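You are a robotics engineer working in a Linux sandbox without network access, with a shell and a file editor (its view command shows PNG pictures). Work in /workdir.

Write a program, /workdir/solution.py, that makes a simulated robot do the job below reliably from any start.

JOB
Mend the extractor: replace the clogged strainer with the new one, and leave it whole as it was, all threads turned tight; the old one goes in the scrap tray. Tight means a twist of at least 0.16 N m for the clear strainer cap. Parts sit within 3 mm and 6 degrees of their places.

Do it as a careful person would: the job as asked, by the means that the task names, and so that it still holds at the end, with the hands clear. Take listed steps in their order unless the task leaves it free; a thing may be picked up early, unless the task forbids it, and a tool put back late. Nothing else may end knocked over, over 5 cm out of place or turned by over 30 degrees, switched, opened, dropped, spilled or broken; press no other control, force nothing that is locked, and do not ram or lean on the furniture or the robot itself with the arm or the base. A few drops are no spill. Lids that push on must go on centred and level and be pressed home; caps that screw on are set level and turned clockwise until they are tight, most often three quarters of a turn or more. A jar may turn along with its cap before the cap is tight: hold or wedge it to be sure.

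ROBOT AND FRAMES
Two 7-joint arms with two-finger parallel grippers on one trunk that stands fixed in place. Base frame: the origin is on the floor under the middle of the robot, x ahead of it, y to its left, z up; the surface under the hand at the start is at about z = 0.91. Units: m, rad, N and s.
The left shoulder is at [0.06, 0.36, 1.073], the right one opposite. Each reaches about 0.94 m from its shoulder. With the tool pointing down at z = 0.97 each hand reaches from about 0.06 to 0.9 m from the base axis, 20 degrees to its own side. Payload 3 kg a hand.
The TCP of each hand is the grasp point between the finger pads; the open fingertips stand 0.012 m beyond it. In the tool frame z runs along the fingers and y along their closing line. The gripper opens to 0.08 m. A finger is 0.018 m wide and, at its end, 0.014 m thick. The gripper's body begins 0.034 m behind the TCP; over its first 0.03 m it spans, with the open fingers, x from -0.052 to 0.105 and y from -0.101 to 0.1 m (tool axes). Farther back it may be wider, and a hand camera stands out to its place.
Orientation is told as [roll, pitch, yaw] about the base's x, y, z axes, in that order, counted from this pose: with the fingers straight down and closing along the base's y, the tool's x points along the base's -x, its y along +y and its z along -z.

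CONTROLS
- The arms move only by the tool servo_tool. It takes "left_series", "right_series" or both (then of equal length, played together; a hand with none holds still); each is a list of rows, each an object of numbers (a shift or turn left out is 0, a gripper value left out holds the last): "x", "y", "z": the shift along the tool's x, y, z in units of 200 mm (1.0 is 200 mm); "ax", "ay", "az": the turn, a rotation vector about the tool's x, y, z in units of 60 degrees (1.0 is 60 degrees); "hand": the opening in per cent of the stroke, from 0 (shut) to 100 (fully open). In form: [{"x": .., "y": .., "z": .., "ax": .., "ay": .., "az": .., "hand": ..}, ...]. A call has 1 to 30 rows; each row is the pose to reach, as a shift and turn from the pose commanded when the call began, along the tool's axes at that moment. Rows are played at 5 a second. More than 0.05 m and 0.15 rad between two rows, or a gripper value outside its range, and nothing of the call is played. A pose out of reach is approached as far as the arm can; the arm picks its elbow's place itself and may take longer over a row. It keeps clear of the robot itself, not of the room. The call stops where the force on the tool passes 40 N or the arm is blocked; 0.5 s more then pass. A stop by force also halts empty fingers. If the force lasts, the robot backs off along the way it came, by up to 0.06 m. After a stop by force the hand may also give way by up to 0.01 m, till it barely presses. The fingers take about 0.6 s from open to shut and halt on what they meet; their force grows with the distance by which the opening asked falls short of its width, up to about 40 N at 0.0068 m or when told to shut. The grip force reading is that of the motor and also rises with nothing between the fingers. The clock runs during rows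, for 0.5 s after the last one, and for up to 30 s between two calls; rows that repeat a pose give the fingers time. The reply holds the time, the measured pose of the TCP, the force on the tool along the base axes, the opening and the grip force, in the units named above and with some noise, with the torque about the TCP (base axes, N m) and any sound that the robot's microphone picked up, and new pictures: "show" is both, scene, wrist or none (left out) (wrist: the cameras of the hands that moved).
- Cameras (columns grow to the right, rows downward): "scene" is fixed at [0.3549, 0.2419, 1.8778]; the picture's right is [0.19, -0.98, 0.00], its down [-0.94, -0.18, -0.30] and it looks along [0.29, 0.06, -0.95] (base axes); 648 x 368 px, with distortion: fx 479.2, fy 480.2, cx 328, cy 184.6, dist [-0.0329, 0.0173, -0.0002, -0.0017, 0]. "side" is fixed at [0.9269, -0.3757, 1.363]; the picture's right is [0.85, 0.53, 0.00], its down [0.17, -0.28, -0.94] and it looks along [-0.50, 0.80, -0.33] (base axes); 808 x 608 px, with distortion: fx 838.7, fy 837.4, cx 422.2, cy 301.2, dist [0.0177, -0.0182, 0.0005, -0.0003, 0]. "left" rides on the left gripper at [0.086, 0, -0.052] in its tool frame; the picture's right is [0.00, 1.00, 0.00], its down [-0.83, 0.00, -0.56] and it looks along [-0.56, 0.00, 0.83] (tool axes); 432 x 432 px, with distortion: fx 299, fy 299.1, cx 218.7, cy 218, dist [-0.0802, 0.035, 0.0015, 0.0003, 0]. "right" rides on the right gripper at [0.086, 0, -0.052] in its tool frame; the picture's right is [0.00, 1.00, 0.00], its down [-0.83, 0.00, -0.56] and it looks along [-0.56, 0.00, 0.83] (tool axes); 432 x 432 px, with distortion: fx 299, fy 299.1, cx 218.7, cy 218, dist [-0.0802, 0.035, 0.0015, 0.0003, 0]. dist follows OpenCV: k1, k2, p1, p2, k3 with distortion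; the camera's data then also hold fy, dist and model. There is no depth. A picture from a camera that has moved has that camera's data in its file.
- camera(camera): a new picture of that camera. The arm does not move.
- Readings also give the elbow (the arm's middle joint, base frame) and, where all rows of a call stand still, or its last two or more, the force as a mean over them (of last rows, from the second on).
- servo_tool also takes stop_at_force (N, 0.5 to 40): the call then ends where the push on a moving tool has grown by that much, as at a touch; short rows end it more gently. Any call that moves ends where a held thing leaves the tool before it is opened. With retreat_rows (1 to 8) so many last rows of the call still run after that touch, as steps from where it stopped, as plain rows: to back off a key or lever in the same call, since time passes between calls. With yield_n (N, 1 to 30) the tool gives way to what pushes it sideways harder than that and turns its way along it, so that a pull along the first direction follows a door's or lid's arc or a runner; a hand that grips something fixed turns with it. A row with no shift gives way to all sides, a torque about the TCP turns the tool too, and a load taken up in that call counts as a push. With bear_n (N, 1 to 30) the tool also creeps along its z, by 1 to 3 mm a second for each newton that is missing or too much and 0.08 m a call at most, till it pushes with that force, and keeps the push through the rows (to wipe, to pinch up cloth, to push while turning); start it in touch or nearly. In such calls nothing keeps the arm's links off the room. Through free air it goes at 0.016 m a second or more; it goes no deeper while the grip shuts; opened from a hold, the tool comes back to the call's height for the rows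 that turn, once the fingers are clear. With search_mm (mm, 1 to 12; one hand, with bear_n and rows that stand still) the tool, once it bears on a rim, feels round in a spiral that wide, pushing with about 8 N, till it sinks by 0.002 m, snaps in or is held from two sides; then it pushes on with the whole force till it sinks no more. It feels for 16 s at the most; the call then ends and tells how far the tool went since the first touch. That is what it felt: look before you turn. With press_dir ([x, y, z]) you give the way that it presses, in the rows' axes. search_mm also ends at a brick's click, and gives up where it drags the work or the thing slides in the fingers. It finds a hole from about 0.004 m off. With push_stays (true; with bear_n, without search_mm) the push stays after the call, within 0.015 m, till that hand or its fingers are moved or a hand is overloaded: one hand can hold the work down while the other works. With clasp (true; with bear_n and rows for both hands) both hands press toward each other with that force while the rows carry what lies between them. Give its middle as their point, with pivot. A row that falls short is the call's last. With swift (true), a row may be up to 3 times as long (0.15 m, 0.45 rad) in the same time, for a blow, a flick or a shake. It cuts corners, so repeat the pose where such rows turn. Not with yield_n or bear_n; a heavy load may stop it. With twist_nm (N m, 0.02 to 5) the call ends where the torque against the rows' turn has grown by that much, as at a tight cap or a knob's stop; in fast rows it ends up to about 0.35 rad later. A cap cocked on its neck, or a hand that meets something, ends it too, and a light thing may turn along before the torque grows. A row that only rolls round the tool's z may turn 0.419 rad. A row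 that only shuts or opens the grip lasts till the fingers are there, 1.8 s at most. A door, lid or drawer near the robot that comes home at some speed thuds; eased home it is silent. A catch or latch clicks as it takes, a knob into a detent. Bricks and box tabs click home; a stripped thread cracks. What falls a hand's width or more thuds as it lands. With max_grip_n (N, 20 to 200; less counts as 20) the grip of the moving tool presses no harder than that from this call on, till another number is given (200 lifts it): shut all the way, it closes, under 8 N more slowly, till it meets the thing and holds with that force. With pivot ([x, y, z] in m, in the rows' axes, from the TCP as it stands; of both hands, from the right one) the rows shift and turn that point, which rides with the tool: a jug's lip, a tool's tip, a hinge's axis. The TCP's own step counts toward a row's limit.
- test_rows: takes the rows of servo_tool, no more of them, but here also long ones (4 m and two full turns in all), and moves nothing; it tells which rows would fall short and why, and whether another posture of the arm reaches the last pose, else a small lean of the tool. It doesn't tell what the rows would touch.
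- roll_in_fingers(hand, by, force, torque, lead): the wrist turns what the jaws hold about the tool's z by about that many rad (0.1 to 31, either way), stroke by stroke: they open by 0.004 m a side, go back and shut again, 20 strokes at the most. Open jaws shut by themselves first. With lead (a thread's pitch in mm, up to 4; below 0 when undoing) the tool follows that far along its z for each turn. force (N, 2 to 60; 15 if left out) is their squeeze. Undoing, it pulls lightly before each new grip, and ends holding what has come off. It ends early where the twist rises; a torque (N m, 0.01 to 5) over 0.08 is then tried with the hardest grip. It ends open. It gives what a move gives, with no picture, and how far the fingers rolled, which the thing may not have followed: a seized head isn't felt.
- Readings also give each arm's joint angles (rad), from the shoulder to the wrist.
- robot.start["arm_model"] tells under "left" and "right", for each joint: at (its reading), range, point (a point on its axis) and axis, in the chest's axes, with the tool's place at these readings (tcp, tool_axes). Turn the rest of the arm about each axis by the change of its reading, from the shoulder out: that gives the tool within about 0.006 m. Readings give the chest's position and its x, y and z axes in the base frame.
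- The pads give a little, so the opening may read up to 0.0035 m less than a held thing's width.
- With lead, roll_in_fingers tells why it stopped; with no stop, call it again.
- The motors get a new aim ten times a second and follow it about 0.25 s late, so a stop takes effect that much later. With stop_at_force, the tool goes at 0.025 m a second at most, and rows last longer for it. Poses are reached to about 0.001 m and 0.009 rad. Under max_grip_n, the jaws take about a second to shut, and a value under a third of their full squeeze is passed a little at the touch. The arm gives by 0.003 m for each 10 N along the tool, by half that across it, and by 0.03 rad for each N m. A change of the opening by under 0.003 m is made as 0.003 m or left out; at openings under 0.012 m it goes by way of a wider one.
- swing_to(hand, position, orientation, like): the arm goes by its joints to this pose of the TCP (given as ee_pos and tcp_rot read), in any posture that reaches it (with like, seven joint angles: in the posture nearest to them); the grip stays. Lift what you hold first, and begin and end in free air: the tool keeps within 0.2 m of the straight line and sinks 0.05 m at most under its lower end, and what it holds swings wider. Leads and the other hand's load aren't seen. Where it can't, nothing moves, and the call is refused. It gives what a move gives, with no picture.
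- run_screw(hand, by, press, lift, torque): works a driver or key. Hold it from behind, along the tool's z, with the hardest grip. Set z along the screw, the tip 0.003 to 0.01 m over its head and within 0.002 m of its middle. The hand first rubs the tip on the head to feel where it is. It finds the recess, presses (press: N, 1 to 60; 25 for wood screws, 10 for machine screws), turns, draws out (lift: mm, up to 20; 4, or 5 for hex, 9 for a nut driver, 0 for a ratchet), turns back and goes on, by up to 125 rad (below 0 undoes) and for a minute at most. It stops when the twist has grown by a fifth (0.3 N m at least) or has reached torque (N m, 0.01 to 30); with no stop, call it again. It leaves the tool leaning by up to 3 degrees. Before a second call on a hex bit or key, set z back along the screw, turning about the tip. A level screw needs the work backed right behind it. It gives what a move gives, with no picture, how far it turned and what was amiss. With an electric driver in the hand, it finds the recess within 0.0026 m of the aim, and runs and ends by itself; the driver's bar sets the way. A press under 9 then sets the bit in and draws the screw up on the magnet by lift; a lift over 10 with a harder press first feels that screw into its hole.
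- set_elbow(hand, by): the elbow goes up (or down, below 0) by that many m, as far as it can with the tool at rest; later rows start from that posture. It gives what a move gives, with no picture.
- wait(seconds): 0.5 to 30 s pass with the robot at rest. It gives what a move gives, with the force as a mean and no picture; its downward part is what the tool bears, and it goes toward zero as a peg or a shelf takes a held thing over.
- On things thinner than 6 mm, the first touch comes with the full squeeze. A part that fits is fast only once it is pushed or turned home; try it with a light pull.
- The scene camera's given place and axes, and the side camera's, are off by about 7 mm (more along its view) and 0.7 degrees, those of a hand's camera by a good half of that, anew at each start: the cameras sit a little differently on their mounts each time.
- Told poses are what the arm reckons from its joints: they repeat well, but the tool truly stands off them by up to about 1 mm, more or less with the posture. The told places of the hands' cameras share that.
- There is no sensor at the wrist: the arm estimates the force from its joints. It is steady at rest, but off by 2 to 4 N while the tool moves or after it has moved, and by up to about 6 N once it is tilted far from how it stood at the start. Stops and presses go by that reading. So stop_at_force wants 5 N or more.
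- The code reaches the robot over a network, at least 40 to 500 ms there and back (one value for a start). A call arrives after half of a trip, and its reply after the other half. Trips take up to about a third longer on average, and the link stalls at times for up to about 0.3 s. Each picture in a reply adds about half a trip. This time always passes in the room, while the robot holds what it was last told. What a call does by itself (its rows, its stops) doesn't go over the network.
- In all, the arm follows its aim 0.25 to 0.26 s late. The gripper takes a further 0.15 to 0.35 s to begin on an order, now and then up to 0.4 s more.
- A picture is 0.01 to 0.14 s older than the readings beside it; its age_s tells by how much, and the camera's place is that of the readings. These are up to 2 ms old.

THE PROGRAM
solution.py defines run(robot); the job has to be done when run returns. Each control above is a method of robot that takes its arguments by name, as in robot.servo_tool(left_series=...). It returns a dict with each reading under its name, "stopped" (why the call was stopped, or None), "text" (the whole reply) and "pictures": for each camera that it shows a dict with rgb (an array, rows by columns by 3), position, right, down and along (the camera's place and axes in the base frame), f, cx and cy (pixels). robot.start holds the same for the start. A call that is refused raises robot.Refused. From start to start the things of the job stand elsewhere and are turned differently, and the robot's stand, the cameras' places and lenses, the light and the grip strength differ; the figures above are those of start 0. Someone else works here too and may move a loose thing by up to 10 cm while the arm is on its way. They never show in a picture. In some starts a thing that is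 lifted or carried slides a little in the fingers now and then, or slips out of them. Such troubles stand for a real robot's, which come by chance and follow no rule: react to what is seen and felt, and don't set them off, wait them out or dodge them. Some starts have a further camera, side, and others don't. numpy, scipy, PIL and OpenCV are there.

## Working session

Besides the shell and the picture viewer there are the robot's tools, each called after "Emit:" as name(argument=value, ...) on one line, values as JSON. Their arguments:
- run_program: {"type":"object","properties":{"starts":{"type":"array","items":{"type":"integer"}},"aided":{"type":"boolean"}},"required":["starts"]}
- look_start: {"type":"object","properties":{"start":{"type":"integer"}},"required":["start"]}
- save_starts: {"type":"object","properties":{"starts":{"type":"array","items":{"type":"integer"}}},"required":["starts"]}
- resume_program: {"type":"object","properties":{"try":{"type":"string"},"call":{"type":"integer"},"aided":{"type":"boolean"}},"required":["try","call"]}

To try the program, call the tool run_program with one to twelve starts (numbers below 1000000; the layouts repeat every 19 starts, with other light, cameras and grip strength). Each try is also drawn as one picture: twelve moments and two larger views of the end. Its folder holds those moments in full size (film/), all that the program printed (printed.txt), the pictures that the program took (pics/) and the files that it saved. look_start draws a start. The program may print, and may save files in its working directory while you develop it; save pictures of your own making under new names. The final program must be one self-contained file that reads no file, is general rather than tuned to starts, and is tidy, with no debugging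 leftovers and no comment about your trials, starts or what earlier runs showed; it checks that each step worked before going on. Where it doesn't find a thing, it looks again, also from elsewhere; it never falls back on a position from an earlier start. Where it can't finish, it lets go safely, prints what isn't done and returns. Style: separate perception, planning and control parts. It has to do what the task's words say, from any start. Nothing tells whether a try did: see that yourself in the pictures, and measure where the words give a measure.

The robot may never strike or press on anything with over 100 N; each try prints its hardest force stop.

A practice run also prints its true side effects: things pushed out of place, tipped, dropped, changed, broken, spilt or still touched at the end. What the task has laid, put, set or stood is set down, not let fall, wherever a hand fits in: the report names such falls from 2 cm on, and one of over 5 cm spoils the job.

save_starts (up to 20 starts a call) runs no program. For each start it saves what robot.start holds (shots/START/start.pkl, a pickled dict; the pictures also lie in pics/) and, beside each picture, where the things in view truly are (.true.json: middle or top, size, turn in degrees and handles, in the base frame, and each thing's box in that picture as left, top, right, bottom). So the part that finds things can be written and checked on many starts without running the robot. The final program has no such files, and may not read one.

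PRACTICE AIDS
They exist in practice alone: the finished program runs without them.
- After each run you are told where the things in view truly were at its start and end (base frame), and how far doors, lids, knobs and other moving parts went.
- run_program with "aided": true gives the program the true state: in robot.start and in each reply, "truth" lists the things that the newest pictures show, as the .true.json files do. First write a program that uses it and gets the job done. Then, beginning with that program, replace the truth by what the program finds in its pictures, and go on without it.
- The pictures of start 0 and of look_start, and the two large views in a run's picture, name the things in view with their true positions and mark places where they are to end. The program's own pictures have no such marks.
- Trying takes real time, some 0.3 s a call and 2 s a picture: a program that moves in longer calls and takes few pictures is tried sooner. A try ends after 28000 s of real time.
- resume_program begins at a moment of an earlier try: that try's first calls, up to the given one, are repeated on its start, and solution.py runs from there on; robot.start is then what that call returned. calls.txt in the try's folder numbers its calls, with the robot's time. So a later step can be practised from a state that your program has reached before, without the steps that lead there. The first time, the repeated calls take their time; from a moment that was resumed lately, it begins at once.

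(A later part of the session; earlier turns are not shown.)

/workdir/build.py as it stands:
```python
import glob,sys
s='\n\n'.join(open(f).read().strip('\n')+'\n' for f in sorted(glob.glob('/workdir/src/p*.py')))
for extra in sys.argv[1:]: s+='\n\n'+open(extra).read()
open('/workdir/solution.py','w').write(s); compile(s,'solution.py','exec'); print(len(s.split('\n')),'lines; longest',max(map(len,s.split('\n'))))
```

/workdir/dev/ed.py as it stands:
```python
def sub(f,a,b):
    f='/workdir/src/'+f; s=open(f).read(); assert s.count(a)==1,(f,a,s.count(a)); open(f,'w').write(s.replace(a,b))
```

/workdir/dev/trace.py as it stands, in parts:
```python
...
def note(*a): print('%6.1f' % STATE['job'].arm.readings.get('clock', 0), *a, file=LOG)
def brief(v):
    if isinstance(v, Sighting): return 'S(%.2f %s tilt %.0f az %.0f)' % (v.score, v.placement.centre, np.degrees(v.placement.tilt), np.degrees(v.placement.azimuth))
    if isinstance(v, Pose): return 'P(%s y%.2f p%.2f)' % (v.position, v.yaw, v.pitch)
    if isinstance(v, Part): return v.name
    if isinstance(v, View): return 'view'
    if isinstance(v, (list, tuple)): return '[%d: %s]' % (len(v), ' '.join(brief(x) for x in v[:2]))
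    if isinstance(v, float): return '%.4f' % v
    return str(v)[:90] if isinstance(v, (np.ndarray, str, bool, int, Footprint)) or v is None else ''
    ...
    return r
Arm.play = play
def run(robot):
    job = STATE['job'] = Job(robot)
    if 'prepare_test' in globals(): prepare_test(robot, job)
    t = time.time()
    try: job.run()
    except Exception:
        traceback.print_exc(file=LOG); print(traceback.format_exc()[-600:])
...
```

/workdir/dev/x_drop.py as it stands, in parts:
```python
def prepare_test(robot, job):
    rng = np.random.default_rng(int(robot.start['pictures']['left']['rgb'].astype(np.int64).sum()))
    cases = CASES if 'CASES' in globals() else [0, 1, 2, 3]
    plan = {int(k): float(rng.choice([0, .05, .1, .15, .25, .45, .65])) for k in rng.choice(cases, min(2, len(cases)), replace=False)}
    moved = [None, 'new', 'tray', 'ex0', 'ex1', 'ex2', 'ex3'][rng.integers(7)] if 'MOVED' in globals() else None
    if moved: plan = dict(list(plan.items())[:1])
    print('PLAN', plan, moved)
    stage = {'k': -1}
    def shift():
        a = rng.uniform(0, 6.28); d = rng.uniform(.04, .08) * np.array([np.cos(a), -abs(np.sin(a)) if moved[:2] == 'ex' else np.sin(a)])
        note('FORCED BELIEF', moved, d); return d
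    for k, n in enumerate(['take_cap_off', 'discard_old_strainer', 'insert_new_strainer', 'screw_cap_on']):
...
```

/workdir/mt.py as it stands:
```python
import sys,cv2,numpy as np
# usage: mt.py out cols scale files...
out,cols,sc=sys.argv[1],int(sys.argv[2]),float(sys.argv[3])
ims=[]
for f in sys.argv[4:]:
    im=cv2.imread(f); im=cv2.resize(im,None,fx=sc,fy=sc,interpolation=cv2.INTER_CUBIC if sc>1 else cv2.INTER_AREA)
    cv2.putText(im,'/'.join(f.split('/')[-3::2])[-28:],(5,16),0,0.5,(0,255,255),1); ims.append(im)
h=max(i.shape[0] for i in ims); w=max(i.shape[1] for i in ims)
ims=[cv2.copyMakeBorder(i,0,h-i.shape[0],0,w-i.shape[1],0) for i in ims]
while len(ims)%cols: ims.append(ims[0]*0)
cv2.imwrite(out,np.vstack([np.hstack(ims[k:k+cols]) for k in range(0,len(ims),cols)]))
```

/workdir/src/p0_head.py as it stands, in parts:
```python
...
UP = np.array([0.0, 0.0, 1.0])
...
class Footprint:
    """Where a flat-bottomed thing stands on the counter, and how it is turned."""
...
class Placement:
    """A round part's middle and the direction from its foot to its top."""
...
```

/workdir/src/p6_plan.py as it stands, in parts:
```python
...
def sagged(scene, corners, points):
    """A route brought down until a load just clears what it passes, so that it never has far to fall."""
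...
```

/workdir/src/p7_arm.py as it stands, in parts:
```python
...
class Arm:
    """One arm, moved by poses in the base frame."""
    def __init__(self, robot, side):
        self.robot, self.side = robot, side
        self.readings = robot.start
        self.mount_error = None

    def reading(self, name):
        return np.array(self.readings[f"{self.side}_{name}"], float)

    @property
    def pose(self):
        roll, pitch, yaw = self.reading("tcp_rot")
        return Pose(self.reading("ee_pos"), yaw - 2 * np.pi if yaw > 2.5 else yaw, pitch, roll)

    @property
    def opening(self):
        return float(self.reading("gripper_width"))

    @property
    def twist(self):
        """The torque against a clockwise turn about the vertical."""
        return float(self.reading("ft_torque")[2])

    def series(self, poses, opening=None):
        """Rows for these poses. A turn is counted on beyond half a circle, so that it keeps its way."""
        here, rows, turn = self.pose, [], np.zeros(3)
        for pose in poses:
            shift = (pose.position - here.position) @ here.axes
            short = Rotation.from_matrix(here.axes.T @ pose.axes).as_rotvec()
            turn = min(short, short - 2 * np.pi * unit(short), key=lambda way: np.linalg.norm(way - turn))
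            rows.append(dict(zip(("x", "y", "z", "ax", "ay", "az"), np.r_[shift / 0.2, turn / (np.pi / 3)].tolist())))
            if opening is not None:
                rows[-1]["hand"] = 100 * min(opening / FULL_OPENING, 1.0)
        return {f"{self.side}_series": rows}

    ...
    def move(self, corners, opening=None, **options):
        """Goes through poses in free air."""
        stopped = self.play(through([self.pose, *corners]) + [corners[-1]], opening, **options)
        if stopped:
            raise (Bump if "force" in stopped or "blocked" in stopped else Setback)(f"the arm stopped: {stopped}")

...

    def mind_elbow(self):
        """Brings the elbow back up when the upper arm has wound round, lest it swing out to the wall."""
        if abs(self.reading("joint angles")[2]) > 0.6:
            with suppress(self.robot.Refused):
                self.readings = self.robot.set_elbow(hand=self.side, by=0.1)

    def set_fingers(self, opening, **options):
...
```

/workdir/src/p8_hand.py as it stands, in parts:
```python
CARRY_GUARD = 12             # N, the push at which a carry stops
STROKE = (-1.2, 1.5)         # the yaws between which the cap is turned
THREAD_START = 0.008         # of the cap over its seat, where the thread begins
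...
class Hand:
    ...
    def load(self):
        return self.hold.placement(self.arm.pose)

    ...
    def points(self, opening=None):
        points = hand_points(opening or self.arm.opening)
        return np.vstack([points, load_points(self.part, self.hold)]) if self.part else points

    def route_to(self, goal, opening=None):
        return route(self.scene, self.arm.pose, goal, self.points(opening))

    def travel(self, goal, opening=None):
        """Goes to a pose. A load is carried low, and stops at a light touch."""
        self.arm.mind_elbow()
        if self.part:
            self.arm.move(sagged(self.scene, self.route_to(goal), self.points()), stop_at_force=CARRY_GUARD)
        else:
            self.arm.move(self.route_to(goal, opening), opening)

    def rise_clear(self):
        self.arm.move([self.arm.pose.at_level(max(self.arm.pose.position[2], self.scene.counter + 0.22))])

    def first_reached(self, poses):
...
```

Emit:
resume_program(try="040_start504", call=141)

```text
start 504: the program ran to its end; ended at 773 s after 187 calls; force stops 0; side effects: none; picture: runs/045_start504/film.png
truly, at the start (base frame, m): strainer middle [0.515, 0.299, 0.938], turned -125.0 degrees; clear strainer cap middle [0.63, 0.442, 1.02], turned -90.0 degrees; clogged strainer middle [0.63, 0.442, 1.013], turned -90.0 degrees; scrap top [0.645, 0.305, 0.914], turned -90.0 degrees; dirty beaker middle [0.78, -0.04, 0.946], turned -30.0 degrees; extractor middle [0.63, 0.485, 0.964], turned -90.0 degrees; scrap tray middle [0.645, 0.305, 0.922], turned -90.0 degrees
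truly, at the end (base frame, m): strainer middle [0.63, 0.442, 1.013], turned -179.0 degrees; clear strainer cap middle [0.63, 0.442, 1.02], turned -55.0 degrees; clogged strainer middle [0.644, 0.304, 0.942], turned -85.0 degrees; scrap top [0.645, 0.305, 0.914], turned -90.0 degrees; extractor middle [0.63, 0.485, 0.964], turned -90.0 degrees; scrap tray middle [0.645, 0.305, 0.922], turned -90.0 degrees; kitchen scale tare button middle [0.914, 0.415, 0.929], slid to -0.0 (shut 0.0, open 0.002); medium measuring cylinder middle [0.95, 0.23, 1.01], turned -90.0 degrees; top wide drawer middle [0.672, 0.275, 0.752], slid to 0.0 (shut 0.0, open 0.42); kitchen scale middle [1.0, 0.47, 0.919], turned -90.0 degrees
truly, parts that move: kitchen scale tare button slides from 0 (shut) to 2 (open) mm: -0 at the start, -0 to -0 on the way, -0 at the end; top wide drawer slides from 0 (shut) to 420 (open) mm: 0 at the start, 0 to 0 on the way, 0 at the end; middle wide drawer slides from 0 (shut) to 420 (open) mm: 0 at the start, 0 to 0 on the way, 0 at the end
Setback: room had to be made round the new strainer.
Setback: the new strainer has to be taken anew.
The extractor is mended.
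```

```bash
cd /workdir && grep "search_part\| grip \| lower\|release\|elbow\|nip_up\|SETBACK" runs/045_start504/log.txt | cut -c1-170; python3 build.py >/dev/null; cp solution.py dev/sol_045.py
cat > dev/x_cases.py <<'E'
CASES = [2, 2, 3, 0]
E
python3 - <<'E'
s=open('/workdir/dev/x_drop.py').read()
s=s.replace("plan = {int(k): float(rng.choice([0, .05, .1, .15, .25, .45, .65])) for k in rng.choice(cases, min(2, len(cases)), replace=False)}","plan = {int(rng.choice(cases)): float(rng.choice([.1, .15, .2, .25, .3, .4, .5, .65]))}")
open('/workdir/dev/x_drop1.py','w').write(s)
E
python3 build.py dev/trace.py dev/x_cases.py dev/x_drop1.py
```

```text
 315.0 search_part new strainer -> [2: S(0.75 [0.5277 0.401  0.9241] tilt 90 az 114) S(0.70 [0.5277 0.4011 0.924 ] tilt 90 az -66)]  (11s)
 345.8 grip new strainer -> None | P([0.5285 0.4019 0.9285] y0.42 p-0.29) w 0.0561 F [ 0.1  0.1 -1.3] Tz 0.03 hold 0.0021 0.0046 -2.740 foot -0.0147 (4s)
 376.2 release  -> None | P([0.655  0.1714 0.9835] y1.23 p-0.30) w 0.0801 F [-0.2  0.4 -1.9] Tz 0.11  (3s)
 398.9 search_part new strainer -> [2: S(0.82 [0.6552 0.1721 0.9237] tilt 90 az 161) S(0.78 [0.6551 0.1721 0.9237] tilt 90 az -19)]  (9s)
 429.2 grip new strainer -> None | P([0.6402 0.1768 0.9277] y-0.33 p-0.40) w 0.0258 F [-0.6  0.6 -0.8] Tz -0.08 hold -0.0139 0.0108 1.169 foot -0.0150 (3s)
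 464.8 lower  -> -0.0008 | P([0.5008 0.386  0.9545] y-2.01 p1.13) w 0.0258 F [-0.1 -0.5 -0.8] Tz 0.06 hold -0.0134 0.0117 1.130 foot -0.0008 (25s)
 468.3 release  -> None | P([0.5    0.3864 1.0091] y-2.01 p1.13) w 0.0498 F [-0.9 -0.7 -1.4] Tz 0.00  (3s)
 490.8 search_part new strainer -> [2: S(0.85 [0.5016 0.3893 0.9382] tilt 0 az -159) S(0.77 [0.5015 0.3894 0.9386] tilt 180 az -5)]  (10s)
 521.8 grip new strainer -> None | P([0.5022 0.3892 0.955 ] y0.30 p-0.01) w 0.0267 F [-0.7  0.7 -0.2] Tz 0.03 hold 0.0000 0.0173 -0.002 foot -0.0005 (3s)
 547.3 lower  -> -0.0006 | P([0.6312 0.4422 1.0299] y0.20 p-0.00) w 0.0264 F [-0.7  0.5 -1.1] Tz -0.12 hold 0.0000 0.0173 -0.002 foot 0.0744 (13s)
 550.5 release  -> None | P([0.6307 0.4419 1.0854] y0.20 p-0.00) w 0.0504 F [ 0.2  1.1 -1.6] Tz -0.18  (3s)
 571.5 grip cap -> None | P([0.5035 0.4912 0.9486] y0.00 p0.00) w 0.0495 F [-0.8  1.4 -1.1] Tz 0.29 hold 0.0002 0.0135 0.002 foot -0.0001 (4s)
 600.6 lower  -> 0.0074 | P([0.6309 0.4426 1.0491] y1.50 p0.00) w 0.0495 F [ 0.8  0.4 -1.4] Tz -0.11 hold 0.0002 0.0135 0.002 foot 0.1004 (16s)
0.34 0.34 0.41 0.53 0.95  753.0 nip_up  -> 0.9500 | P([0.6303 0.4417 1.0363] y-0.56 p-0.01) w 0.0660 F [-0.1  0.7 -1.8] Tz 0.00 hold 0.0000 0.0140 0.000 foot 0.0871 (11s)
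 756.1 release  -> None | P([0.6298 0.442  1.0915] y-0.56 p-0.01) w 0.0801 F [ 0.   1.1 -1.2] Tz -0.09  (2s)
 772.4 elbow-wall, j1, j3, j7: min [-0.3495 -0.227  -0.274  -1.709 ] max [-0.2237  0.637   0.126   2.005 ]
1873 lines; longest 235
```

Emit:
run_program(starts=[511,512,513,514,515,516,517,518,519,520])

```text
start 511: the program ran to its end; ended at 644 s after 291 calls; force stops 0; side effects: none; picture: runs/046_start511/film.png
truly, at the start (base frame, m): strainer middle [0.612, 0.44, 0.938], turned -13.0 degrees; clear strainer cap middle [0.73, 0.392, 1.02], turned -90.0 degrees; clogged strainer middle [0.73, 0.392, 1.013], turned -90.0 degrees; scrap top [0.601, 0.272, 0.914], turned -174.0 degrees; scrap tray middle [0.601, 0.272, 0.922], turned -174.0 degrees
truly, at the end (base frame, m): strainer middle [0.729, 0.391, 1.013], turned 0.0 degrees; clear strainer cap middle [0.73, 0.391, 1.02], turned 105.0 degrees; clogged strainer middle [0.596, 0.272, 0.942], turned -131.0 degrees; scrap top [0.601, 0.272, 0.914], turned -174.0 degrees; extractor middle [0.73, 0.434, 0.964], turned -90.0 degrees; scrap tray middle [0.601, 0.272, 0.922], turned -174.0 degrees; top wide drawer middle [0.772, 0.225, 0.752], slid to 0.0 (shut 0.0, open 0.42)
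truly, parts that move: kitchen scale tare button slides from 0 (shut) to 2 (open) mm: -0 at the start, -0 to -0 on the way, -0 at the end; top wide drawer slides from 0 (shut) to 420 (open) mm: 0 at the start, 0 to 0 on the way, 0 at the end; middle wide drawer slides from 0 (shut) to 420 (open) mm: 0 at the start, 0 to 0 on the way, 0 at the end
PLAN {0: 0.1} None
Setback: forced drop.
Setback: the cap is not where it was.
The extractor is mended.

start 512: the program ran to its end; ended at 593 s after 281 calls; force stops 0; side effects: none; picture: runs/046_start512/film.png
truly, at the start (base frame, m): strainer middle [0.693, 0.141, 0.938], turned 97.0 degrees; clear strainer cap middle [0.73, 0.392, 1.02], turned -90.0 degrees; clogged strainer middle [0.73, 0.392, 1.013], turned -90.0 degrees; scrap top [0.699, 0.247, 0.914], turned -155.0 degrees; extractor middle [0.73, 0.435, 0.964], turned -90.0 degrees
truly, at the end (base frame, m): strainer middle [0.728, 0.391, 1.013], turned 132.0 degrees; clear strainer cap middle [0.729, 0.392, 1.02], turned -15.0 degrees; clogged strainer middle [0.696, 0.245, 0.942], turned -102.0 degrees; scrap top [0.699, 0.247, 0.914], turned -155.0 degrees; extractor middle [0.729, 0.435, 0.964], turned -90.0 degrees; scrap tray middle [0.699, 0.247, 0.922], turned -155.0 degrees; medium measuring cylinder middle [1.05, 0.18, 1.01], turned -90.0 degrees; top wide drawer middle [0.771, 0.225, 0.752], slid to 0.0 (shut 0.0, open 0.42); kitchen scale middle [1.1, 0.42, 0.919], turned -90.0 degrees
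truly, parts that move: kitchen scale tare button slides from 0 (shut) to 2 (open) mm: -0 at the start, -0 to -0 on the way, -0 at the end; top wide drawer slides from 0 (shut) to 420 (open) mm: 0 at the start, 0 to 0 on the way, 0 at the end; middle wide drawer slides from 0 (shut) to 420 (open) mm: 0 at the start, 0 to 0 on the way, 0 at the end
PLAN {0: 0.65} None
Setback: forced drop.
Setback: the cap is not where it was.
The extractor is mended.

start 513: the program ran to its end; ended at 810 s after 380 calls; force stops 0; side effects: none; picture: runs/046_start513/film.png
truly, at the start (base frame, m): strainer middle [0.685, 0.184, 0.938], turned 168.0 degrees; clear strainer cap middle [0.68, 0.442, 1.02], turned -90.0 degrees; clogged strainer middle [0.68, 0.442, 1.013], turned -90.0 degrees; scrap top [0.607, 0.327, 0.914], turned 162.0 degrees; scrap tray middle [0.607, 0.327, 0.922], turned 162.0 degrees; extractor middle [0.68, 0.485, 0.964], turned -90.0 degrees
truly, at the end (base frame, m): strainer middle [0.679, 0.443, 1.013], turned 168.0 degrees; clear strainer cap middle [0.679, 0.442, 1.02], turned -61.0 degrees; clogged strainer middle [0.605, 0.327, 0.942], turned -112.0 degrees; scrap top [0.607, 0.327, 0.914], turned 162.0 degrees; extractor middle [0.68, 0.485, 0.964], turned -91.0 degrees; scrap tray middle [0.607, 0.327, 0.922], turned 162.0 degrees; medium measuring cylinder middle [1.0, 0.23, 1.01], turned -90.0 degrees; top wide drawer middle [0.721, 0.275, 0.752], slid to 0.0 (shut 0.0, open 0.42); kitchen scale middle [1.05, 0.47, 0.919], turned -90.0 degrees
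truly, parts that move: kitchen scale tare button slides from 0 (shut) to 2 (open) mm: -0 at the start, -0 to -0 on the way, -0 at the end; top wide drawer slides from 0 (shut) to 420 (open) mm: 0 at the start, 0 to 0 on the way, 0 at the end; middle wide drawer slides from 0 (shut) to 420 (open) mm: 0 at the start, 0 to 0 on the way, 0 at the end
PLAN {0: 0.25} None
Setback: forced drop.
Setback: the cap has to be taken anew.
The extractor is mended.

start 514: the program ran to its end; ended at 631 s after 309 calls; force stops 0; side effects: none; picture: runs/046_start514/film.png
truly, at the start (base frame, m): strainer middle [0.549, 0.448, 0.938], turned 142.0 degrees; clear strainer cap middle [0.68, 0.392, 1.02], turned -90.0 degrees; clogged strainer middle [0.68, 0.392, 1.013], turned -90.0 degrees; scrap top [0.587, 0.177, 0.914], turned 14.0 degrees; scrap tray middle [0.587, 0.177, 0.922], turned 14.0 degrees
truly, at the end (base frame, m): strainer middle [0.681, 0.391, 1.013], turned 154.0 degrees; clear strainer cap middle [0.68, 0.391, 1.02], turned -43.0 degrees; clogged strainer middle [0.582, 0.176, 0.942], turned -130.0 degrees; scrap top [0.587, 0.177, 0.914], turned 14.0 degrees; extractor middle [0.68, 0.434, 0.964], turned -91.0 degrees; scrap tray middle [0.587, 0.177, 0.922], turned 14.0 degrees; kitchen scale tare button middle [0.964, 0.365, 0.929], slid to -0.0 (shut 0.0, open 0.002); top wide drawer middle [0.721, 0.225, 0.752], slid to 0.0 (shut 0.0, open 0.42); kitchen scale middle [1.05, 0.42, 0.919], turned -90.0 degrees
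truly, parts that move: kitchen scale tare button slides from 0 (shut) to 2 (open) mm: -0 at the start, -0 to -0 on the way, -0 at the end; top wide drawer slides from 0 (shut) to 420 (open) mm: 0 at the start, 0 to 0 on the way, 0 at the end; middle wide drawer slides from 0 (shut) to 420 (open) mm: 0 at the start, 0 to 0 on the way, 0 at the end
PLAN {3: 0.65} None
Setback: forced drop.
Setback: the cap has to be taken anew.
The extractor is mended.

start 515: the program ran to its end; ended at 734 s after 327 calls; force stops 0; side effects: ex strainer on the floor; picture: runs/046_start515/film.png
truly, at the start (base frame, m): strainer middle [0.482, 0.391, 0.938], turned -5.0 degrees; clear strainer cap middle [0.63, 0.392, 1.02], turned -90.0 degrees; clogged strainer middle [0.63, 0.392, 1.013], turned -90.0 degrees; scrap top [0.645, 0.255, 0.914], turned -90.0 degrees; extractor middle [0.63, 0.435, 0.964], turned -90.0 degrees
truly, at the end (base frame, m): strainer middle [0.114, 0.398, 0.014], turned -137.0 degrees; clear strainer cap middle [0.517, 0.291, 0.935], turned -120.0 degrees; clogged strainer middle [0.642, 0.254, 0.942], turned -85.0 degrees; scrap top [0.645, 0.255, 0.914], turned -90.0 degrees; extractor middle [0.63, 0.435, 0.964], turned -90.0 degrees; scrap tray middle [0.645, 0.255, 0.922], turned -90.0 degrees; kitchen scale tare button middle [0.914, 0.365, 0.929], slid to -0.0 (shut 0.0, open 0.002); top wide drawer middle [0.671, 0.225, 0.752], slid to 0.0 (shut 0.0, open 0.42); kitchen scale middle [1.0, 0.42, 0.919], turned -90.0 degrees
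truly, parts that move: kitchen scale tare button slides from 0 (shut) to 2 (open) mm: -0 at the start, -0 to -0 on the way, -0 at the end; top wide drawer slides from 0 (shut) to 420 (open) mm: 0 at the start, 0 to 0 on the way, 0 at the end; middle wide drawer slides from 0 (shut) to 420 (open) mm: 0 at the start, 0 to 0 on the way, 0 at the end
PLAN {2: 0.65} None
Setback: forced drop.
Setback: the new strainer was not found.
Setback: the new strainer was not found.
Setback: the arm stopped: stopped in row 10 (left hand): the arm was blocked (forearm on something outside); the commanded pose is now the measured one.
Setback: the arm stopped: stopped in row 13 (left hand): the arm was blocked (forearm on something outside); the commanded pose is now the measured one.
Not done: putting the new strainer in; screwing the cap on.

start 516: the program ran to its end; ended at 460 s after 206 calls; force stops 0; side effects: none; picture: runs/046_start516/film.png
truly, at the start (base frame, m): strainer middle [0.701, 0.129, 0.938], turned -168.0 degrees; clear strainer cap middle [0.78, 0.392, 1.02], turned -90.0 degrees; clogged strainer middle [0.78, 0.392, 1.013], turned -90.0 degrees; scrap top [0.772, 0.262, 0.914], turned 141.0 degrees; scrap tray middle [0.772, 0.262, 0.922], turned 141.0 degrees; dirty beaker middle [0.93, -0.09, 0.946], turned -30.0 degrees
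truly, at the end (base frame, m): strainer middle [0.794, 0.26, 0.927], turned -126.0 degrees; clear strainer cap middle [0.651, 0.282, 0.935], turned -113.0 degrees; clogged strainer middle [0.777, 0.24, 0.942], turned -116.0 degrees; scrap top [0.772, 0.262, 0.914], turned 141.0 degrees; scrap tray middle [0.772, 0.262, 0.922], turned 141.0 degrees; extractor middle [0.78, 0.434, 0.964], turned -90.0 degrees; medium measuring cylinder middle [1.1, 0.18, 1.01], turned -90.0 degrees; kitchen scale tare button middle [1.064, 0.365, 0.929], slid to -0.0 (shut 0.0, open 0.002); dirty beaker middle [0.93, -0.09, 0.946], turned -30.0 degrees; top wide drawer middle [0.821, 0.225, 0.752], slid to 0.0 (shut 0.0, open 0.42)
truly, parts that move: kitchen scale tare button slides from 0 (shut) to 2 (open) mm: -0 at the start, -0 to -0 on the way, -0 at the end; top wide drawer slides from 0 (shut) to 420 (open) mm: 0 at the start, 0 to 0 on the way, 0 at the end; middle wide drawer slides from 0 (shut) to 420 (open) mm: 0 at the start, 0 to 0 on the way, 0 at the end
PLAN {2: 0.65} None
Setback: forced drop.
Setback: the fingers can't get round the new strainer.
Setback: the fingers can't get round the new strainer.
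Setback: the fingers can't get round the new strainer.
Setback: the fingers can't get round the new strainer.
Not done: putting the new strainer in; screwing the cap on.

start 517: the program ran to its end; ended at 851 s after 371 calls; force stops 0; side effects: none; picture: runs/046_start517/film.png
truly, at the start (base frame, m): strainer middle [0.584, 0.279, 0.938], turned 154.0 degrees; clear strainer cap middle [0.73, 0.392, 1.02], turned -90.0 degrees; clogged strainer middle [0.73, 0.392, 1.013], turned -90.0 degrees; scrap top [0.708, 0.274, 0.914], turned -88.0 degrees
truly, at the end (base frame, m): strainer middle [0.729, 0.392, 1.013], turned 151.0 degrees; clear strainer cap middle [0.729, 0.391, 1.02], turned -41.0 degrees; clogged strainer middle [0.707, 0.272, 0.942], turned -86.0 degrees; scrap top [0.708, 0.274, 0.914], turned -88.0 degrees; extractor middle [0.73, 0.434, 0.964], turned -90.0 degrees; scrap tray middle [0.708, 0.274, 0.922], turned -88.0 degrees; kitchen scale tare button middle [1.014, 0.365, 0.929], slid to -0.0 (shut 0.0, open 0.002); medium measuring cylinder middle [1.05, 0.18, 1.01], turned -90.0 degrees; top wide drawer middle [0.772, 0.225, 0.752], slid to 0.0 (shut 0.0, open 0.42); kitchen scale middle [1.1, 0.42, 0.919], turned -90.0 degrees
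truly, parts that move: kitchen scale tare button slides from 0 (shut) to 2 (open) mm: -0 at the start, -0 to -0 on the way, -0 at the end; top wide drawer slides from 0 (shut) to 420 (open) mm: 0 at the start, 0 to 0 on the way, 0 at the end; middle wide drawer slides from 0 (shut) to 420 (open) mm: 0 at the start, 0 to 0 on the way, 0 at the end
PLAN {2: 0.3} None
Setback: forced drop.
Setback: room had to be made round the new strainer.
Setback: the new strainer has to be taken anew.
The extractor is mended.

start 518: the program ran to its end; ended at 597 s after 296 calls; force stops 0; side effects: none; picture: runs/046_start518/film.png
truly, at the start (base frame, m): strainer middle [0.602, 0.133, 0.938], turned -169.0 degrees; clear strainer cap middle [0.73, 0.392, 1.02], turned -90.0 degrees; clogged strainer middle [0.73, 0.392, 1.013], turned -90.0 degrees; scrap top [0.706, 0.223, 0.914], turned 16.0 degrees
truly, at the end (base frame, m): strainer middle [0.727, 0.393, 1.013], turned -170.0 degrees; clear strainer cap middle [0.728, 0.392, 1.02], turned -48.0 degrees; clogged strainer middle [0.702, 0.221, 0.942], turned -131.0 degrees; scrap top [0.706, 0.223, 0.914], turned 16.0 degrees; extractor middle [0.729, 0.435, 0.964], turned -92.0 degrees; scrap tray middle [0.706, 0.223, 0.922], turned 16.0 degrees; medium measuring cylinder middle [1.05, 0.18, 1.01], turned -90.0 degrees; top wide drawer middle [0.772, 0.225, 0.752], slid to 0.0 (shut 0.0, open 0.42)
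truly, parts that move: kitchen scale tare button slides from 0 (shut) to 2 (open) mm: -0 at the start, -0 to -0 on the way, -0 at the end; top wide drawer slides from 0 (shut) to 420 (open) mm: 0 at the start, 0 to 0 on the way, 0 at the end; middle wide drawer slides from 0 (shut) to 420 (open) mm: 0 at the start, 0 to 0 on the way, 0 at the end
PLAN {3: 0.2} None
Setback: forced drop.
Setback: the cap has to be taken anew.
The extractor is mended.

start 519: the program ran to its end; ended at 665 s after 329 calls; force stops 0; side effects: none; picture: runs/046_start519/film.png
truly, at the start (base frame, m): strainer middle [0.568, 0.268, 0.938], turned 11.0 degrees; clear strainer cap middle [0.68, 0.442, 1.02], turned -90.0 degrees; clogged strainer middle [0.68, 0.442, 1.013], turned -90.0 degrees; scrap top [0.67, 0.286, 0.914], turned -141.0 degrees; scrap tray middle [0.67, 0.286, 0.922], turned -141.0 degrees; dirty beaker middle [0.83, -0.04, 0.946], turned -30.0 degrees
truly, at the end (base frame, m): strainer middle [0.678, 0.442, 1.013], turned 10.0 degrees; clear strainer cap middle [0.678, 0.441, 1.02], turned 166.0 degrees; clogged strainer middle [0.666, 0.283, 0.942], turned -136.0 degrees; scrap top [0.67, 0.286, 0.914], turned -141.0 degrees; extractor middle [0.679, 0.484, 0.964], turned -91.0 degrees; scrap tray middle [0.67, 0.286, 0.922], turned -141.0 degrees; kitchen scale tare button middle [0.964, 0.415, 0.929], slid to -0.0 (shut 0.0, open 0.002); medium measuring cylinder middle [1.0, 0.23, 1.01], turned -90.0 degrees; top wide drawer middle [0.722, 0.275, 0.752], slid to 0.0 (shut 0.0, open 0.42); kitchen scale middle [1.05, 0.47, 0.919], turned -90.0 degrees
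truly, parts that move: kitchen scale tare button slides from 0 (shut) to 2 (open) mm: -0 at the start, -0 to -0 on the way, -0 at the end; top wide drawer slides from 0 (shut) to 420 (open) mm: 0 at the start, 0 to 0 on the way, 0 at the end; middle wide drawer slides from 0 (shut) to 420 (open) mm: 0 at the start, 0 to 0 on the way, 0 at the end
PLAN {3: 0.5} None
Setback: forced drop.
Setback: the cap has to be taken anew.
Setback: the cap is not where it was.
The extractor is mended.

start 520: the program ran to its end; ended at 534 s after 254 calls; force stops 0; side effects: none; picture: runs/046_start520/film.png
truly, at the start (base frame, m): strainer middle [0.524, 0.306, 0.938], turned -30.0 degrees; clear strainer cap middle [0.63, 0.392, 1.02], turned -90.0 degrees; clogged strainer middle [0.63, 0.392, 1.013], turned -90.0 degrees; scrap top [0.645, 0.255, 0.914], turned -90.0 degrees; scrap tray middle [0.645, 0.255, 0.922], turned -90.0 degrees; extractor middle [0.63, 0.435, 0.964], turned -90.0 degrees
truly, at the end (base frame, m): strainer middle [0.629, 0.392, 1.013], turned -22.0 degrees; clear strainer cap middle [0.63, 0.392, 1.02], turned -23.0 degrees; clogged strainer middle [0.641, 0.254, 0.942], turned -95.0 degrees; scrap top [0.645, 0.255, 0.914], turned -90.0 degrees; extractor middle [0.63, 0.435, 0.964], turned -90.0 degrees; scrap tray middle [0.645, 0.255, 0.922], turned -90.0 degrees; kitchen scale tare button middle [0.914, 0.365, 0.929], slid to -0.0 (shut 0.0, open 0.002); medium measuring cylinder middle [0.95, 0.18, 1.01], turned -90.0 degrees; top wide drawer middle [0.671, 0.225, 0.752], slid to 0.0 (shut 0.0, open 0.42); kitchen scale middle [1.0, 0.42, 0.919], turned -90.0 degrees
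truly, parts that move: kitchen scale tare button slides from 0 (shut) to 2 (open) mm: -0 at the start, -0 to -0 on the way, -0 at the end; top wide drawer slides from 0 (shut) to 420 (open) mm: 0 at the start, 0 to 0 on the way, 0 at the end; middle wide drawer slides from 0 (shut) to 420 (open) mm: 0 at the start, 0 to 0 on the way, 0 at the end
PLAN {3: 0.3} None
Setback: forced drop.
The extractor is mended.
```

```bash
cd /workdir; grep -h "elbow-wall" runs/046_*/log.txt | cut -c1-140; grep -A30 "FORCED" runs/046_start515/log.txt | cut -c1-250; grep -B3 -A6 "FORCED" runs/046_start516/log.txt | cut -c1-200
```

```text
 643.6 elbow-wall, j1, j3, j7: min [-0.3378 -0.199  -0.483  -1.573 ] max [-0.1744  0.712   0.178   1.862 ]
 593.2 elbow-wall, j1, j3, j7: min [-0.2602 -0.276  -0.195  -1.58  ] max [-0.165  0.276  0.243  1.997]
 810.3 elbow-wall, j1, j3, j7: min [-0.3491 -0.232  -0.339  -1.667 ] max [-0.2231  0.496   0.112   1.74  ]
 630.5 elbow-wall, j1, j3, j7: min [-0.3093 -0.133  -0.286  -1.585 ] max [-0.1844  0.606   0.058   1.984 ]
 734.0 elbow-wall, j1, j3, j7: min [-0.2676 -0.185  -0.951  -1.641 ] max [-0.1146  1.136   0.291   2.025 ]
 459.4 elbow-wall, j1, j3, j7: min [-0.2941 -0.162  -0.33   -1.484 ] max [-0.1692  0.429   0.293   1.784 ]
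 850.7 elbow-wall, j1, j3, j7: min [-0.3431 -0.162  -0.393  -1.573 ] max [-0.178  0.63   0.136  2.051]
 597.2 elbow-wall, j1, j3, j7: min [-0.2601 -0.25   -0.312  -1.578 ] max [-0.1709  0.36    0.237   1.89  ]
 665.5 elbow-wall, j1, j3, j7: min [-0.2778 -0.255  -0.405  -1.662 ] max [-0.218  0.291  0.141  2.011]
 534.3 elbow-wall, j1, j3, j7: min [-0.2296 -0.176  -0.243  -1.728 ] max [-0.1818  0.241   0.148   1.806 ]
 297.5 FORCED DROP new strainer 0.65 P([0.572  0.3912 1.0806] y0.20 p-0.01)
 299.8   stop None ['heard: thud, thud, thud'] P([0.572  0.3913 1.0807] y0.21 p-0.01) [-0.9  1.3 -0.2]
 303.9 recover  -> None | P([0.572  0.3913 1.0807] y0.21 p-0.01) w 0.0505 F [-0.9  1.3 -0.2] Tz -0.12  (3s)
 308.0 find_extractor  -> Footprint(xy=array([0.6287, 0.3882]), yaw=np.float64(1.582))  (0s)
 308.0 find_tray  -> Footprint(xy=array([0.6432, 0.2553]), yaw=np.float64(1.5730000000000002))  (0s)
 324.6 search_part new strainer -> [0: ]  (18s)
 324.6 search_part new strainer -> [3: S(0.63 [0.9595 0.1789 0.9375] tilt 0 az -104) S(0.59 [0.5702 0.4768 0.998 ] tilt 90 az 90)]  (6s)
 350.9 search_part new strainer -> [0: ]  (22s)
 374.1 search_part new strainer -> [0: ]  (10s)
 388.4 find_tray  -> Footprint(xy=array([0.6436, 0.2553]), yaw=np.float64(1.5730000000000002))  (0s)
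 388.4 search_part new strainer -> [2: S(0.55 [0.9589 0.1798 0.9374] tilt 0 az -117) S(0.53 [0.972  0.181  0.9235] tilt 90 az -177)]  (4s)
 396.4 find_tray  -> Footprint(xy=array([0.6432, 0.255 ]), yaw=np.float64(1.5730000000000002))  (0s)
 396.4 search_part new strainer -> [1: S(0.56 [0.9063 0.4164 0.9237] tilt 90 az 89)]  (4s)
 403.9 find_tray  -> Footprint(xy=array([0.6441, 0.2545]), yaw=np.float64(1.5730000000000002))  (0s)
 403.9 search_part new strainer -> [2: S(0.56 [0.9696 0.179  0.9231] tilt 90 az -3) S(0.55 [0.955  0.1788 0.938 ] tilt 0 az -32)]  (6s)
 412.5 find_tray  -> None  (0s)
 412.5 search_part new strainer -> [0: ]  (7s)
 418.9 find_tray  -> Footprint(xy=array([0.6451, 0.2555]), yaw=np.float64(1.5730000000000002))  (0s)
 418.9 search_part new strainer -> [2: S(0.55 [0.9568 0.1804 0.9379] tilt 0 az -4) S(0.52 [0.9699 0.1812 0.9234] tilt 90 az 4)]  (6s)
 424.3 recover  -> None | P([0.6517 0.1411 1.1899] y-0.00 p-0.10) w 0.0794 F [2.3 0.9 0.7] Tz -0.05  (3s)
 427.9 find_extractor  -> Footprint(xy=array([0.63  , 0.3896]), yaw=np.float64(1.528))  (0s)
 427.9 find_tray  -> Footprint(xy=array([0.6436, 0.2549]), yaw=np.float64(1.5730000000000002))  (0s)
 446.4 search_part new strainer -> [0: ]  (15s)
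 446.4 search_part new strainer -> [4: S(0.60 [0.9587 0.1783 0.9379] tilt 0 az 49) S(0.58 [0.5699 0.4763 0.9985] tilt 90 az 90)]  (7s)
 473.0 search_part new strainer -> [0: ]  (10s)
 494.5 search_part new strainer -> [0: ]  (8s)
 508.2 find_tray  -> Footprint(xy=array([0.6438, 0.2551]), yaw=np.float64(1.5730000000000002))  (0s)
 508.2 search_part new strainer -> [2: S(0.55 [0.9588 0.1801 0.9378] tilt 0 az 38) S(0.52 [0.9722 0.181  0.9237] tilt 90 az -177)]  (3s)
 515.9 find_tray  -> Footprint(xy=array([0.6431, 0.2548]), yaw=np.float64(1.5730000000000002))  (0s)
 515.9 search_part new strainer -> [1: S(0.57 [0.9061 0.4164 0.9237] tilt 90 az 89)]  (3s)
 522.8 find_tray  -> Footprint(xy=array([0.6442, 0.2546]), yaw=np.float64(1.5730000000000002))  (0s)
 277.6 fit_near new strainer -> S(0.76 [0.7005 0.1276 0.9383] tilt 0 az 99)  (0s)
 281.3 grip new strainer -> None | P([0.7008 0.1282 0.9542] y0.21 p-0.00) w 0.0270 F [-0.5  0.8  0.6] Tz 0.11 hold 0.0007 0.0164 0.011 foot -0.0001 (3s)
 285.4 lift  -> None | P([0.7008 0.1278 0.9883] y0.21 p-0.00) w 0.0270 F [ 0.2 -0.8 -1. ] Tz -0.20 hold 0.0007 0.0164 0.011 foot 0.0340 (5s)
 300.7 FORCED DROP new strainer 0.65 P([0.7557 0.307  1.0503] y0.20 p0.01)
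 306.8 recover  -> None | P([0.7567 0.308  1.0504] y0.20 p0.01) w 0.0514 F [-0.7  0.  -1.5] Tz -0.03  (3s)
 310.9 find_extractor  -> Footprint(xy=array([0.7813, 0.3866]), yaw=np.float64(1.582))  (0s)
 310.9 find_tray  -> Footprint(xy=array([0.7731, 0.2588]), yaw=np.float64(2.4450000000000003))  (0s)
 326.7 search_part new strainer -> [5: S(0.66 [0.7937 0.2572 0.9285] tilt 90 az -36) S(0.62 [0.7938 0.2572 0.9287] tilt 91 az -36)]  (19s)
 352.6 search_part new strainer -> [4: S(0.64 [0.7935 0.2581 0.9287] tilt 90 az -36) S(0.60 [0.7934 0.2581 0.9288] tilt 91 az -36)]  (20s)
 352.6 first_reached  -> None | P([0.7604 0.2156 1.0311] y0.90 p-0.26) w 0.0799 F [-1.1 -0.8 -0.5] Tz 0.01  (0s)
```

```bash
cd /workdir && grep -B2 -A3 "blocked" runs/046_start515/log.txt | cut -c1-260; python3 mt.py v/m.png 2 0.9 runs/046_start515/film/$(ls runs/046_start515/film | sed -n 11p) runs/046_start515/film/$(ls runs/046_start515/film | sed -n 12p); ls runs/046_start515/film
```

```text
 624.7 search_part new strainer -> [3: S(0.52 [0.9577 0.1813 0.938 ] tilt 0 az 105) S(0.52 [0.9714 0.1814 0.924 ] tilt 90 az -177)]  (3s)
 646.5 search_part new strainer -> [0: ]  (10s)
 662.4   stop stopped in row 10 (left hand): the arm was blocked (forearm on something outside); the commanded pose is now the measured one [] P([0.507  0.3406 1.2293] y1.20 p0.20) [-1.2  0.7 -0.2]
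 664.7 recover  -> None | P([0.507  0.3403 1.2295] y1.20 p0.20) w 0.0794 F [-1.  -0.6  0. ] Tz -0.11  (1s)
 671.4 find_extractor  -> Footprint(xy=array([0.6293, 0.3898]), yaw=np.float64(1.528))  (0s)
 690.5 fit_near flange -> S(0.90 [0.6294 0.3918 0.9896] tilt 0 az 56)  (0s)
--
 697.7 find_extractor  -> Footprint(xy=array([0.63  , 0.3899]), yaw=np.float64(1.555))  (0s)
 697.7 find_tray  -> Footprint(xy=array([0.6428, 0.255 ]), yaw=np.float64(1.5730000000000002))  (0s)
 704.4   stop stopped in row 13 (left hand): the arm was blocked (forearm on something outside); the commanded pose is now the measured one [] P([0.5447 0.367  1.1476] y-1.04 p0.07) [ 1.1 -0.2  1.6]
 706.7 recover  -> None | P([0.5447 0.3671 1.1476] y-1.04 p0.07) w 0.0794 F [ 1.1 -0.1  1.6] Tz -0.21  (1s)
 713.2 find_extractor  -> Footprint(xy=array([0.6288, 0.3878]), yaw=np.float64(1.528))  (0s)
 732.1 fit_near flange -> S(0.89 [0.6295 0.3916 0.99  ] tilt 0 az 47)  (0s)
00_0s.png
01_26s.png
02_55s.png
03_91s.png
04_123s.png
05_167s.png
06_218s.png
07_276s.png
08_344s.png
09_487s.png
10_610s.png
11_734s.png
```

View /workdir/v/m.png

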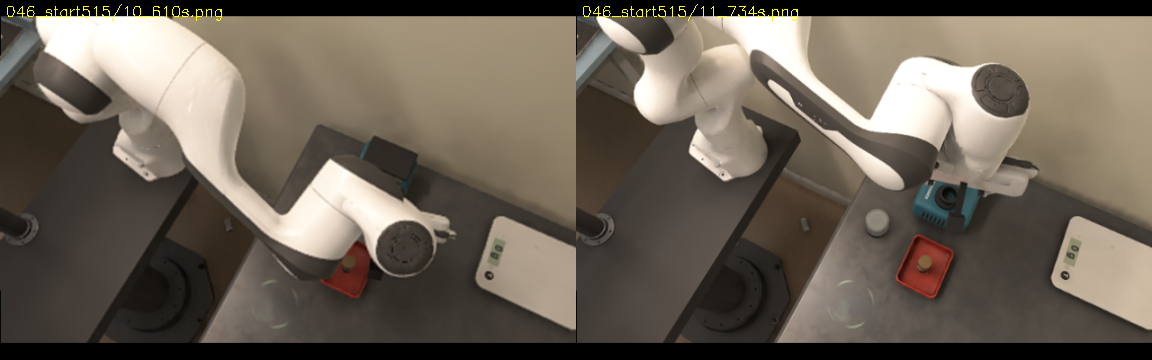

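```bash
cd /workdir && cat > /tmp/e.py <<'E'
import sys; sys.path.insert(0,'dev')
from ed import sub
sub('p7_arm.py','''    def mind_elbow(self):
        """Brings the elbow back up when the upper arm has wound round, lest it swing out to the wall."""
        if abs(self.reading("joint angles")[2]) > 0.6:
            with suppress(self.robot.Refused):
                self.readings = self.robot.set_elbow(hand=self.side, by=0.1)
''','''    def unwind(self):
        """Turns the upper arm back while the tool keeps its place, lest the elbow swing out to the wall."""
        like = self.reading("joint angles") + self.winding * np.array([1, 0, -1, 0, 0, 0, 0])
        with suppress(self.robot.Refused):
            self.readings = self.robot.swing_to(hand=self.side, position=self.reading("ee_pos").tolist(),
                                                orientation=self.reading("tcp_rot").tolist(), like=like.tolist())
''')
sub('p7_arm.py','''    def series(self''','''    @property
    def winding(self):
        """How far the upper arm is turned about its own length."""
        return float(self.reading("joint angles")[2])

    def series(self''')
sub('p8_hand.py','''        self.arm.mind_elbow()
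        if self.part:
            self.arm.move(sagged(self.scene, self.route_to(goal), self.points()), stop_at_force=CARRY_GUARD)
        else:
            self.arm.move(self.route_to(goal, opening), opening)
''','''        if self.part:
            self.arm.move(sagged(self.scene, self.route_to(goal), self.points()), stop_at_force=CARRY_GUARD)
            return
        if abs(self.arm.winding) > MAX_WINDING:
            self.rise_clear()
            self.arm.unwind()
        self.arm.move(self.route_to(goal, opening), opening)
''')
sub('p8_hand.py','''STROKE =''','''MAX_WINDING = 0.4
STROKE =''')
sub('../dev/trace.py','''Arm.play = play
''','''Arm.play = play
_unwind = Arm.unwind
def unwind(self):
    j, p = self.reading('joint angles'), self.pose; _unwind(self)
    note('  unwind', j.round(2), '->', self.reading('joint angles').round(2), brief(p), self.readings['stopped'])
Arm.unwind = unwind
''')
E
python3 /tmp/e.py; grep "calibrate_mount" runs/046_start515/log.txt | cut -c1-150; awk '$2>302 && $2<309' runs/046_start515/calls.txt
cat > dev/x_res.py <<'E'
import re
def prepare_test(robot, job):
    sc = job.scene; log = open('/workdir/runs/%s/log.txt' % RUN).read()
    m = re.search(r'calibrate_mount  -> \[2: \[(.*?)\] S\(\S+ \[(.*?)\]', log)
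    job.arm.mount_error = np.array(m.group(1).split(), float)
    sc.bare, neck, tray = pickle.load(open('/workdir/runs/%s/bare.pkl' % RUN, 'rb'))
    sc.counter = float(m.group(2).split()[2]) - .105; sc.extractor = Footprint(neck, 1.57); sc.wall = neck[1] + .168
    sc.tray = Footprint(tray, float(re.search(r'find_tray.*yaw=np.float64\(([-\d.]+)', log).group(1)))
    sc.parts = {p: Placement(np.array(v), UP) for p, v in PARTS.items()}; sc.lost = {p: np.array(v) for p, v in LOST.items()}
    for n in ['prepare', 'take_cap_off', 'discard_old_strainer', 'insert_new_strainer'][:SKIP]: setattr(job, n, lambda: None)
E
echo "RUN='046_start515'; SKIP=3; PARTS={CAP:[.517,.291,.935],OLD:[.642,.254,.942]}; LOST={NEW:[.572,.391,1.06]}" > dev/x_par.py; python3 build.py dev/trace.py dev/x_par.py dev/x_res.py
```

```text
  33.4 calibrate_mount  -> [2: [ 0.0021 -0.0004 -0.002  -0.0072 -0.0068  0.0001] S(0.86 [0.6293 0.3917 1.015 ] tilt 0 az 0)]  (4s)
143 302.1 s wait
144 303.9 s servo_tool
145 304.4 s test_rows
146 308.0 s servo_tool
147 308.3 s camera
1860 lines; longest 235
```

Emit:
resume_program(try="046_start515", call=144)

```text
start 515: the program ran to its end; ended at 773 s after 177 calls; force stops 0; side effects: ex strainer on the floor; picture: runs/047_start515/film.png
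truly, at the start (base frame, m): strainer middle [0.482, 0.391, 0.938], turned -5.0 degrees; clear strainer cap middle [0.63, 0.392, 1.02], turned -90.0 degrees; clogged strainer middle [0.63, 0.392, 1.013], turned -90.0 degrees; scrap top [0.645, 0.255, 0.914], turned -90.0 degrees; extractor middle [0.63, 0.435, 0.964], turned -90.0 degrees
truly, at the end (base frame, m): strainer middle [0.114, 0.398, 0.014], turned -137.0 degrees; clear strainer cap middle [0.517, 0.291, 0.935], turned -120.0 degrees; clogged strainer middle [0.642, 0.254, 0.942], turned -85.0 degrees; scrap top [0.645, 0.255, 0.914], turned -90.0 degrees; scrap tray middle [0.645, 0.255, 0.922], turned -90.0 degrees; medium measuring cylinder middle [0.95, 0.18, 1.01], turned -90.0 degrees; dirty beaker middle [0.78, -0.09, 0.946], turned -30.0 degrees; extractor middle [0.63, 0.435, 0.964], turned -90.0 degrees; kitchen scale tare button middle [0.914, 0.365, 0.929], slid to -0.0 (shut 0.0, open 0.002); top wide drawer middle [0.671, 0.225, 0.752], slid to 0.0 (shut 0.0, open 0.42)
truly, parts that move: kitchen scale tare button slides from 0 (shut) to 2 (open) mm: -0 at the start, -0 to -0 on the way, -0 at the end; top wide drawer slides from 0 (shut) to 420 (open) mm: 0 at the start, 0 to 0 on the way, 0 at the end; middle wide drawer slides from 0 (shut) to 420 (open) mm: 0 at the start, 0 to 0 on the way, 0 at the end
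Setback: the new strainer was not found.
Setback: the new strainer was not found.
Setback: the new strainer was not found.
Not done: putting the new strainer in; screwing the cap on.
```

```bash
cd /workdir && grep "unwind\|elbow\|blocked" $(ls -d runs/* | tail -1)/log.txt | cut -c1-200
```

```text
 371.1   unwind [-1.64 -0.81  1.44  1.87  0.31  1.41  1.5 ] -> [ 0.67  0.06 -0.5   1.86 -0.43  1.45  2.06] P([0.6    0.3492 1.1306] y1.80 p-0.50) None
 378.5   unwind [ 0.58 -0.16 -0.7   2.   -0.11  1.27  1.13] -> [-0.06 -0.12 -0.09  2.   -0.01  1.26  1.06] P([0.5762 0.4411 1.1536] y1.20 p0.00) None
 398.8   unwind [ 0.68  0.28 -0.58  1.62 -0.32  1.47  1.97] -> [ 0.18  0.24 -0.    1.61 -0.46  1.52  2.06] P([0.6597 0.3415 1.1306] y1.80 p-0.51) None
 479.8   unwind [ 0.34 -0.16 -0.42  2.08 -0.07  1.21 -1.55] -> [-0.04 -0.14 -0.07  2.08 -0.01  1.2  -1.6 ] P([0.5698 0.4176 1.1297] y-1.49 p0.00) None
 537.3   unwind [-1.62 -0.83  1.43  1.88  0.33  1.4   1.5 ] -> [ 0.78  0.05 -0.61  1.87 -0.43  1.44  2.07] P([0.5994 0.3485 1.1301] y1.80 p-0.50) None
 544.9   unwind [ 0.76 -0.19 -0.85  1.99 -0.15  1.28  1.16] -> [-0.03 -0.12 -0.12  2.   -0.02  1.27  1.06] P([0.5759 0.4417 1.1536] y1.20 p-0.00) None
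 566.4   unwind [ 0.64  0.27 -0.54  1.62 -0.33  1.46  1.97] -> [ 0.19  0.24 -0.01  1.62 -0.45  1.5   2.05] P([0.6599 0.3428 1.13  ] y1.79 p-0.50) None
 677.3   unwind [-1.63 -0.82  1.43  1.88  0.32  1.4   1.49] -> [ 0.39  0.05 -0.21  1.86 -0.45  1.46  2.08] P([0.5992 0.3493 1.1313] y1.80 p-0.50) None
 684.3   unwind [ 0.28 -0.13 -0.42  1.99 -0.06  1.27  1.09] -> [-0.13 -0.12 -0.03  1.99 -0.    1.27  1.04] P([0.5767 0.4426 1.1536] y1.20 p0.00) None
 704.6   unwind [ 0.68  0.28 -0.58  1.62 -0.32  1.46  1.97] -> [ 0.21  0.25 -0.04  1.61 -0.45  1.51  2.06] P([0.6612 0.3426 1.1295] y1.80 p-0.50) None
 772.6 elbow-wall, j1, j3, j7: min [-0.4236 -1.635  -0.853  -1.621 ] max [-0.1495  0.759   1.464   2.011 ]
```

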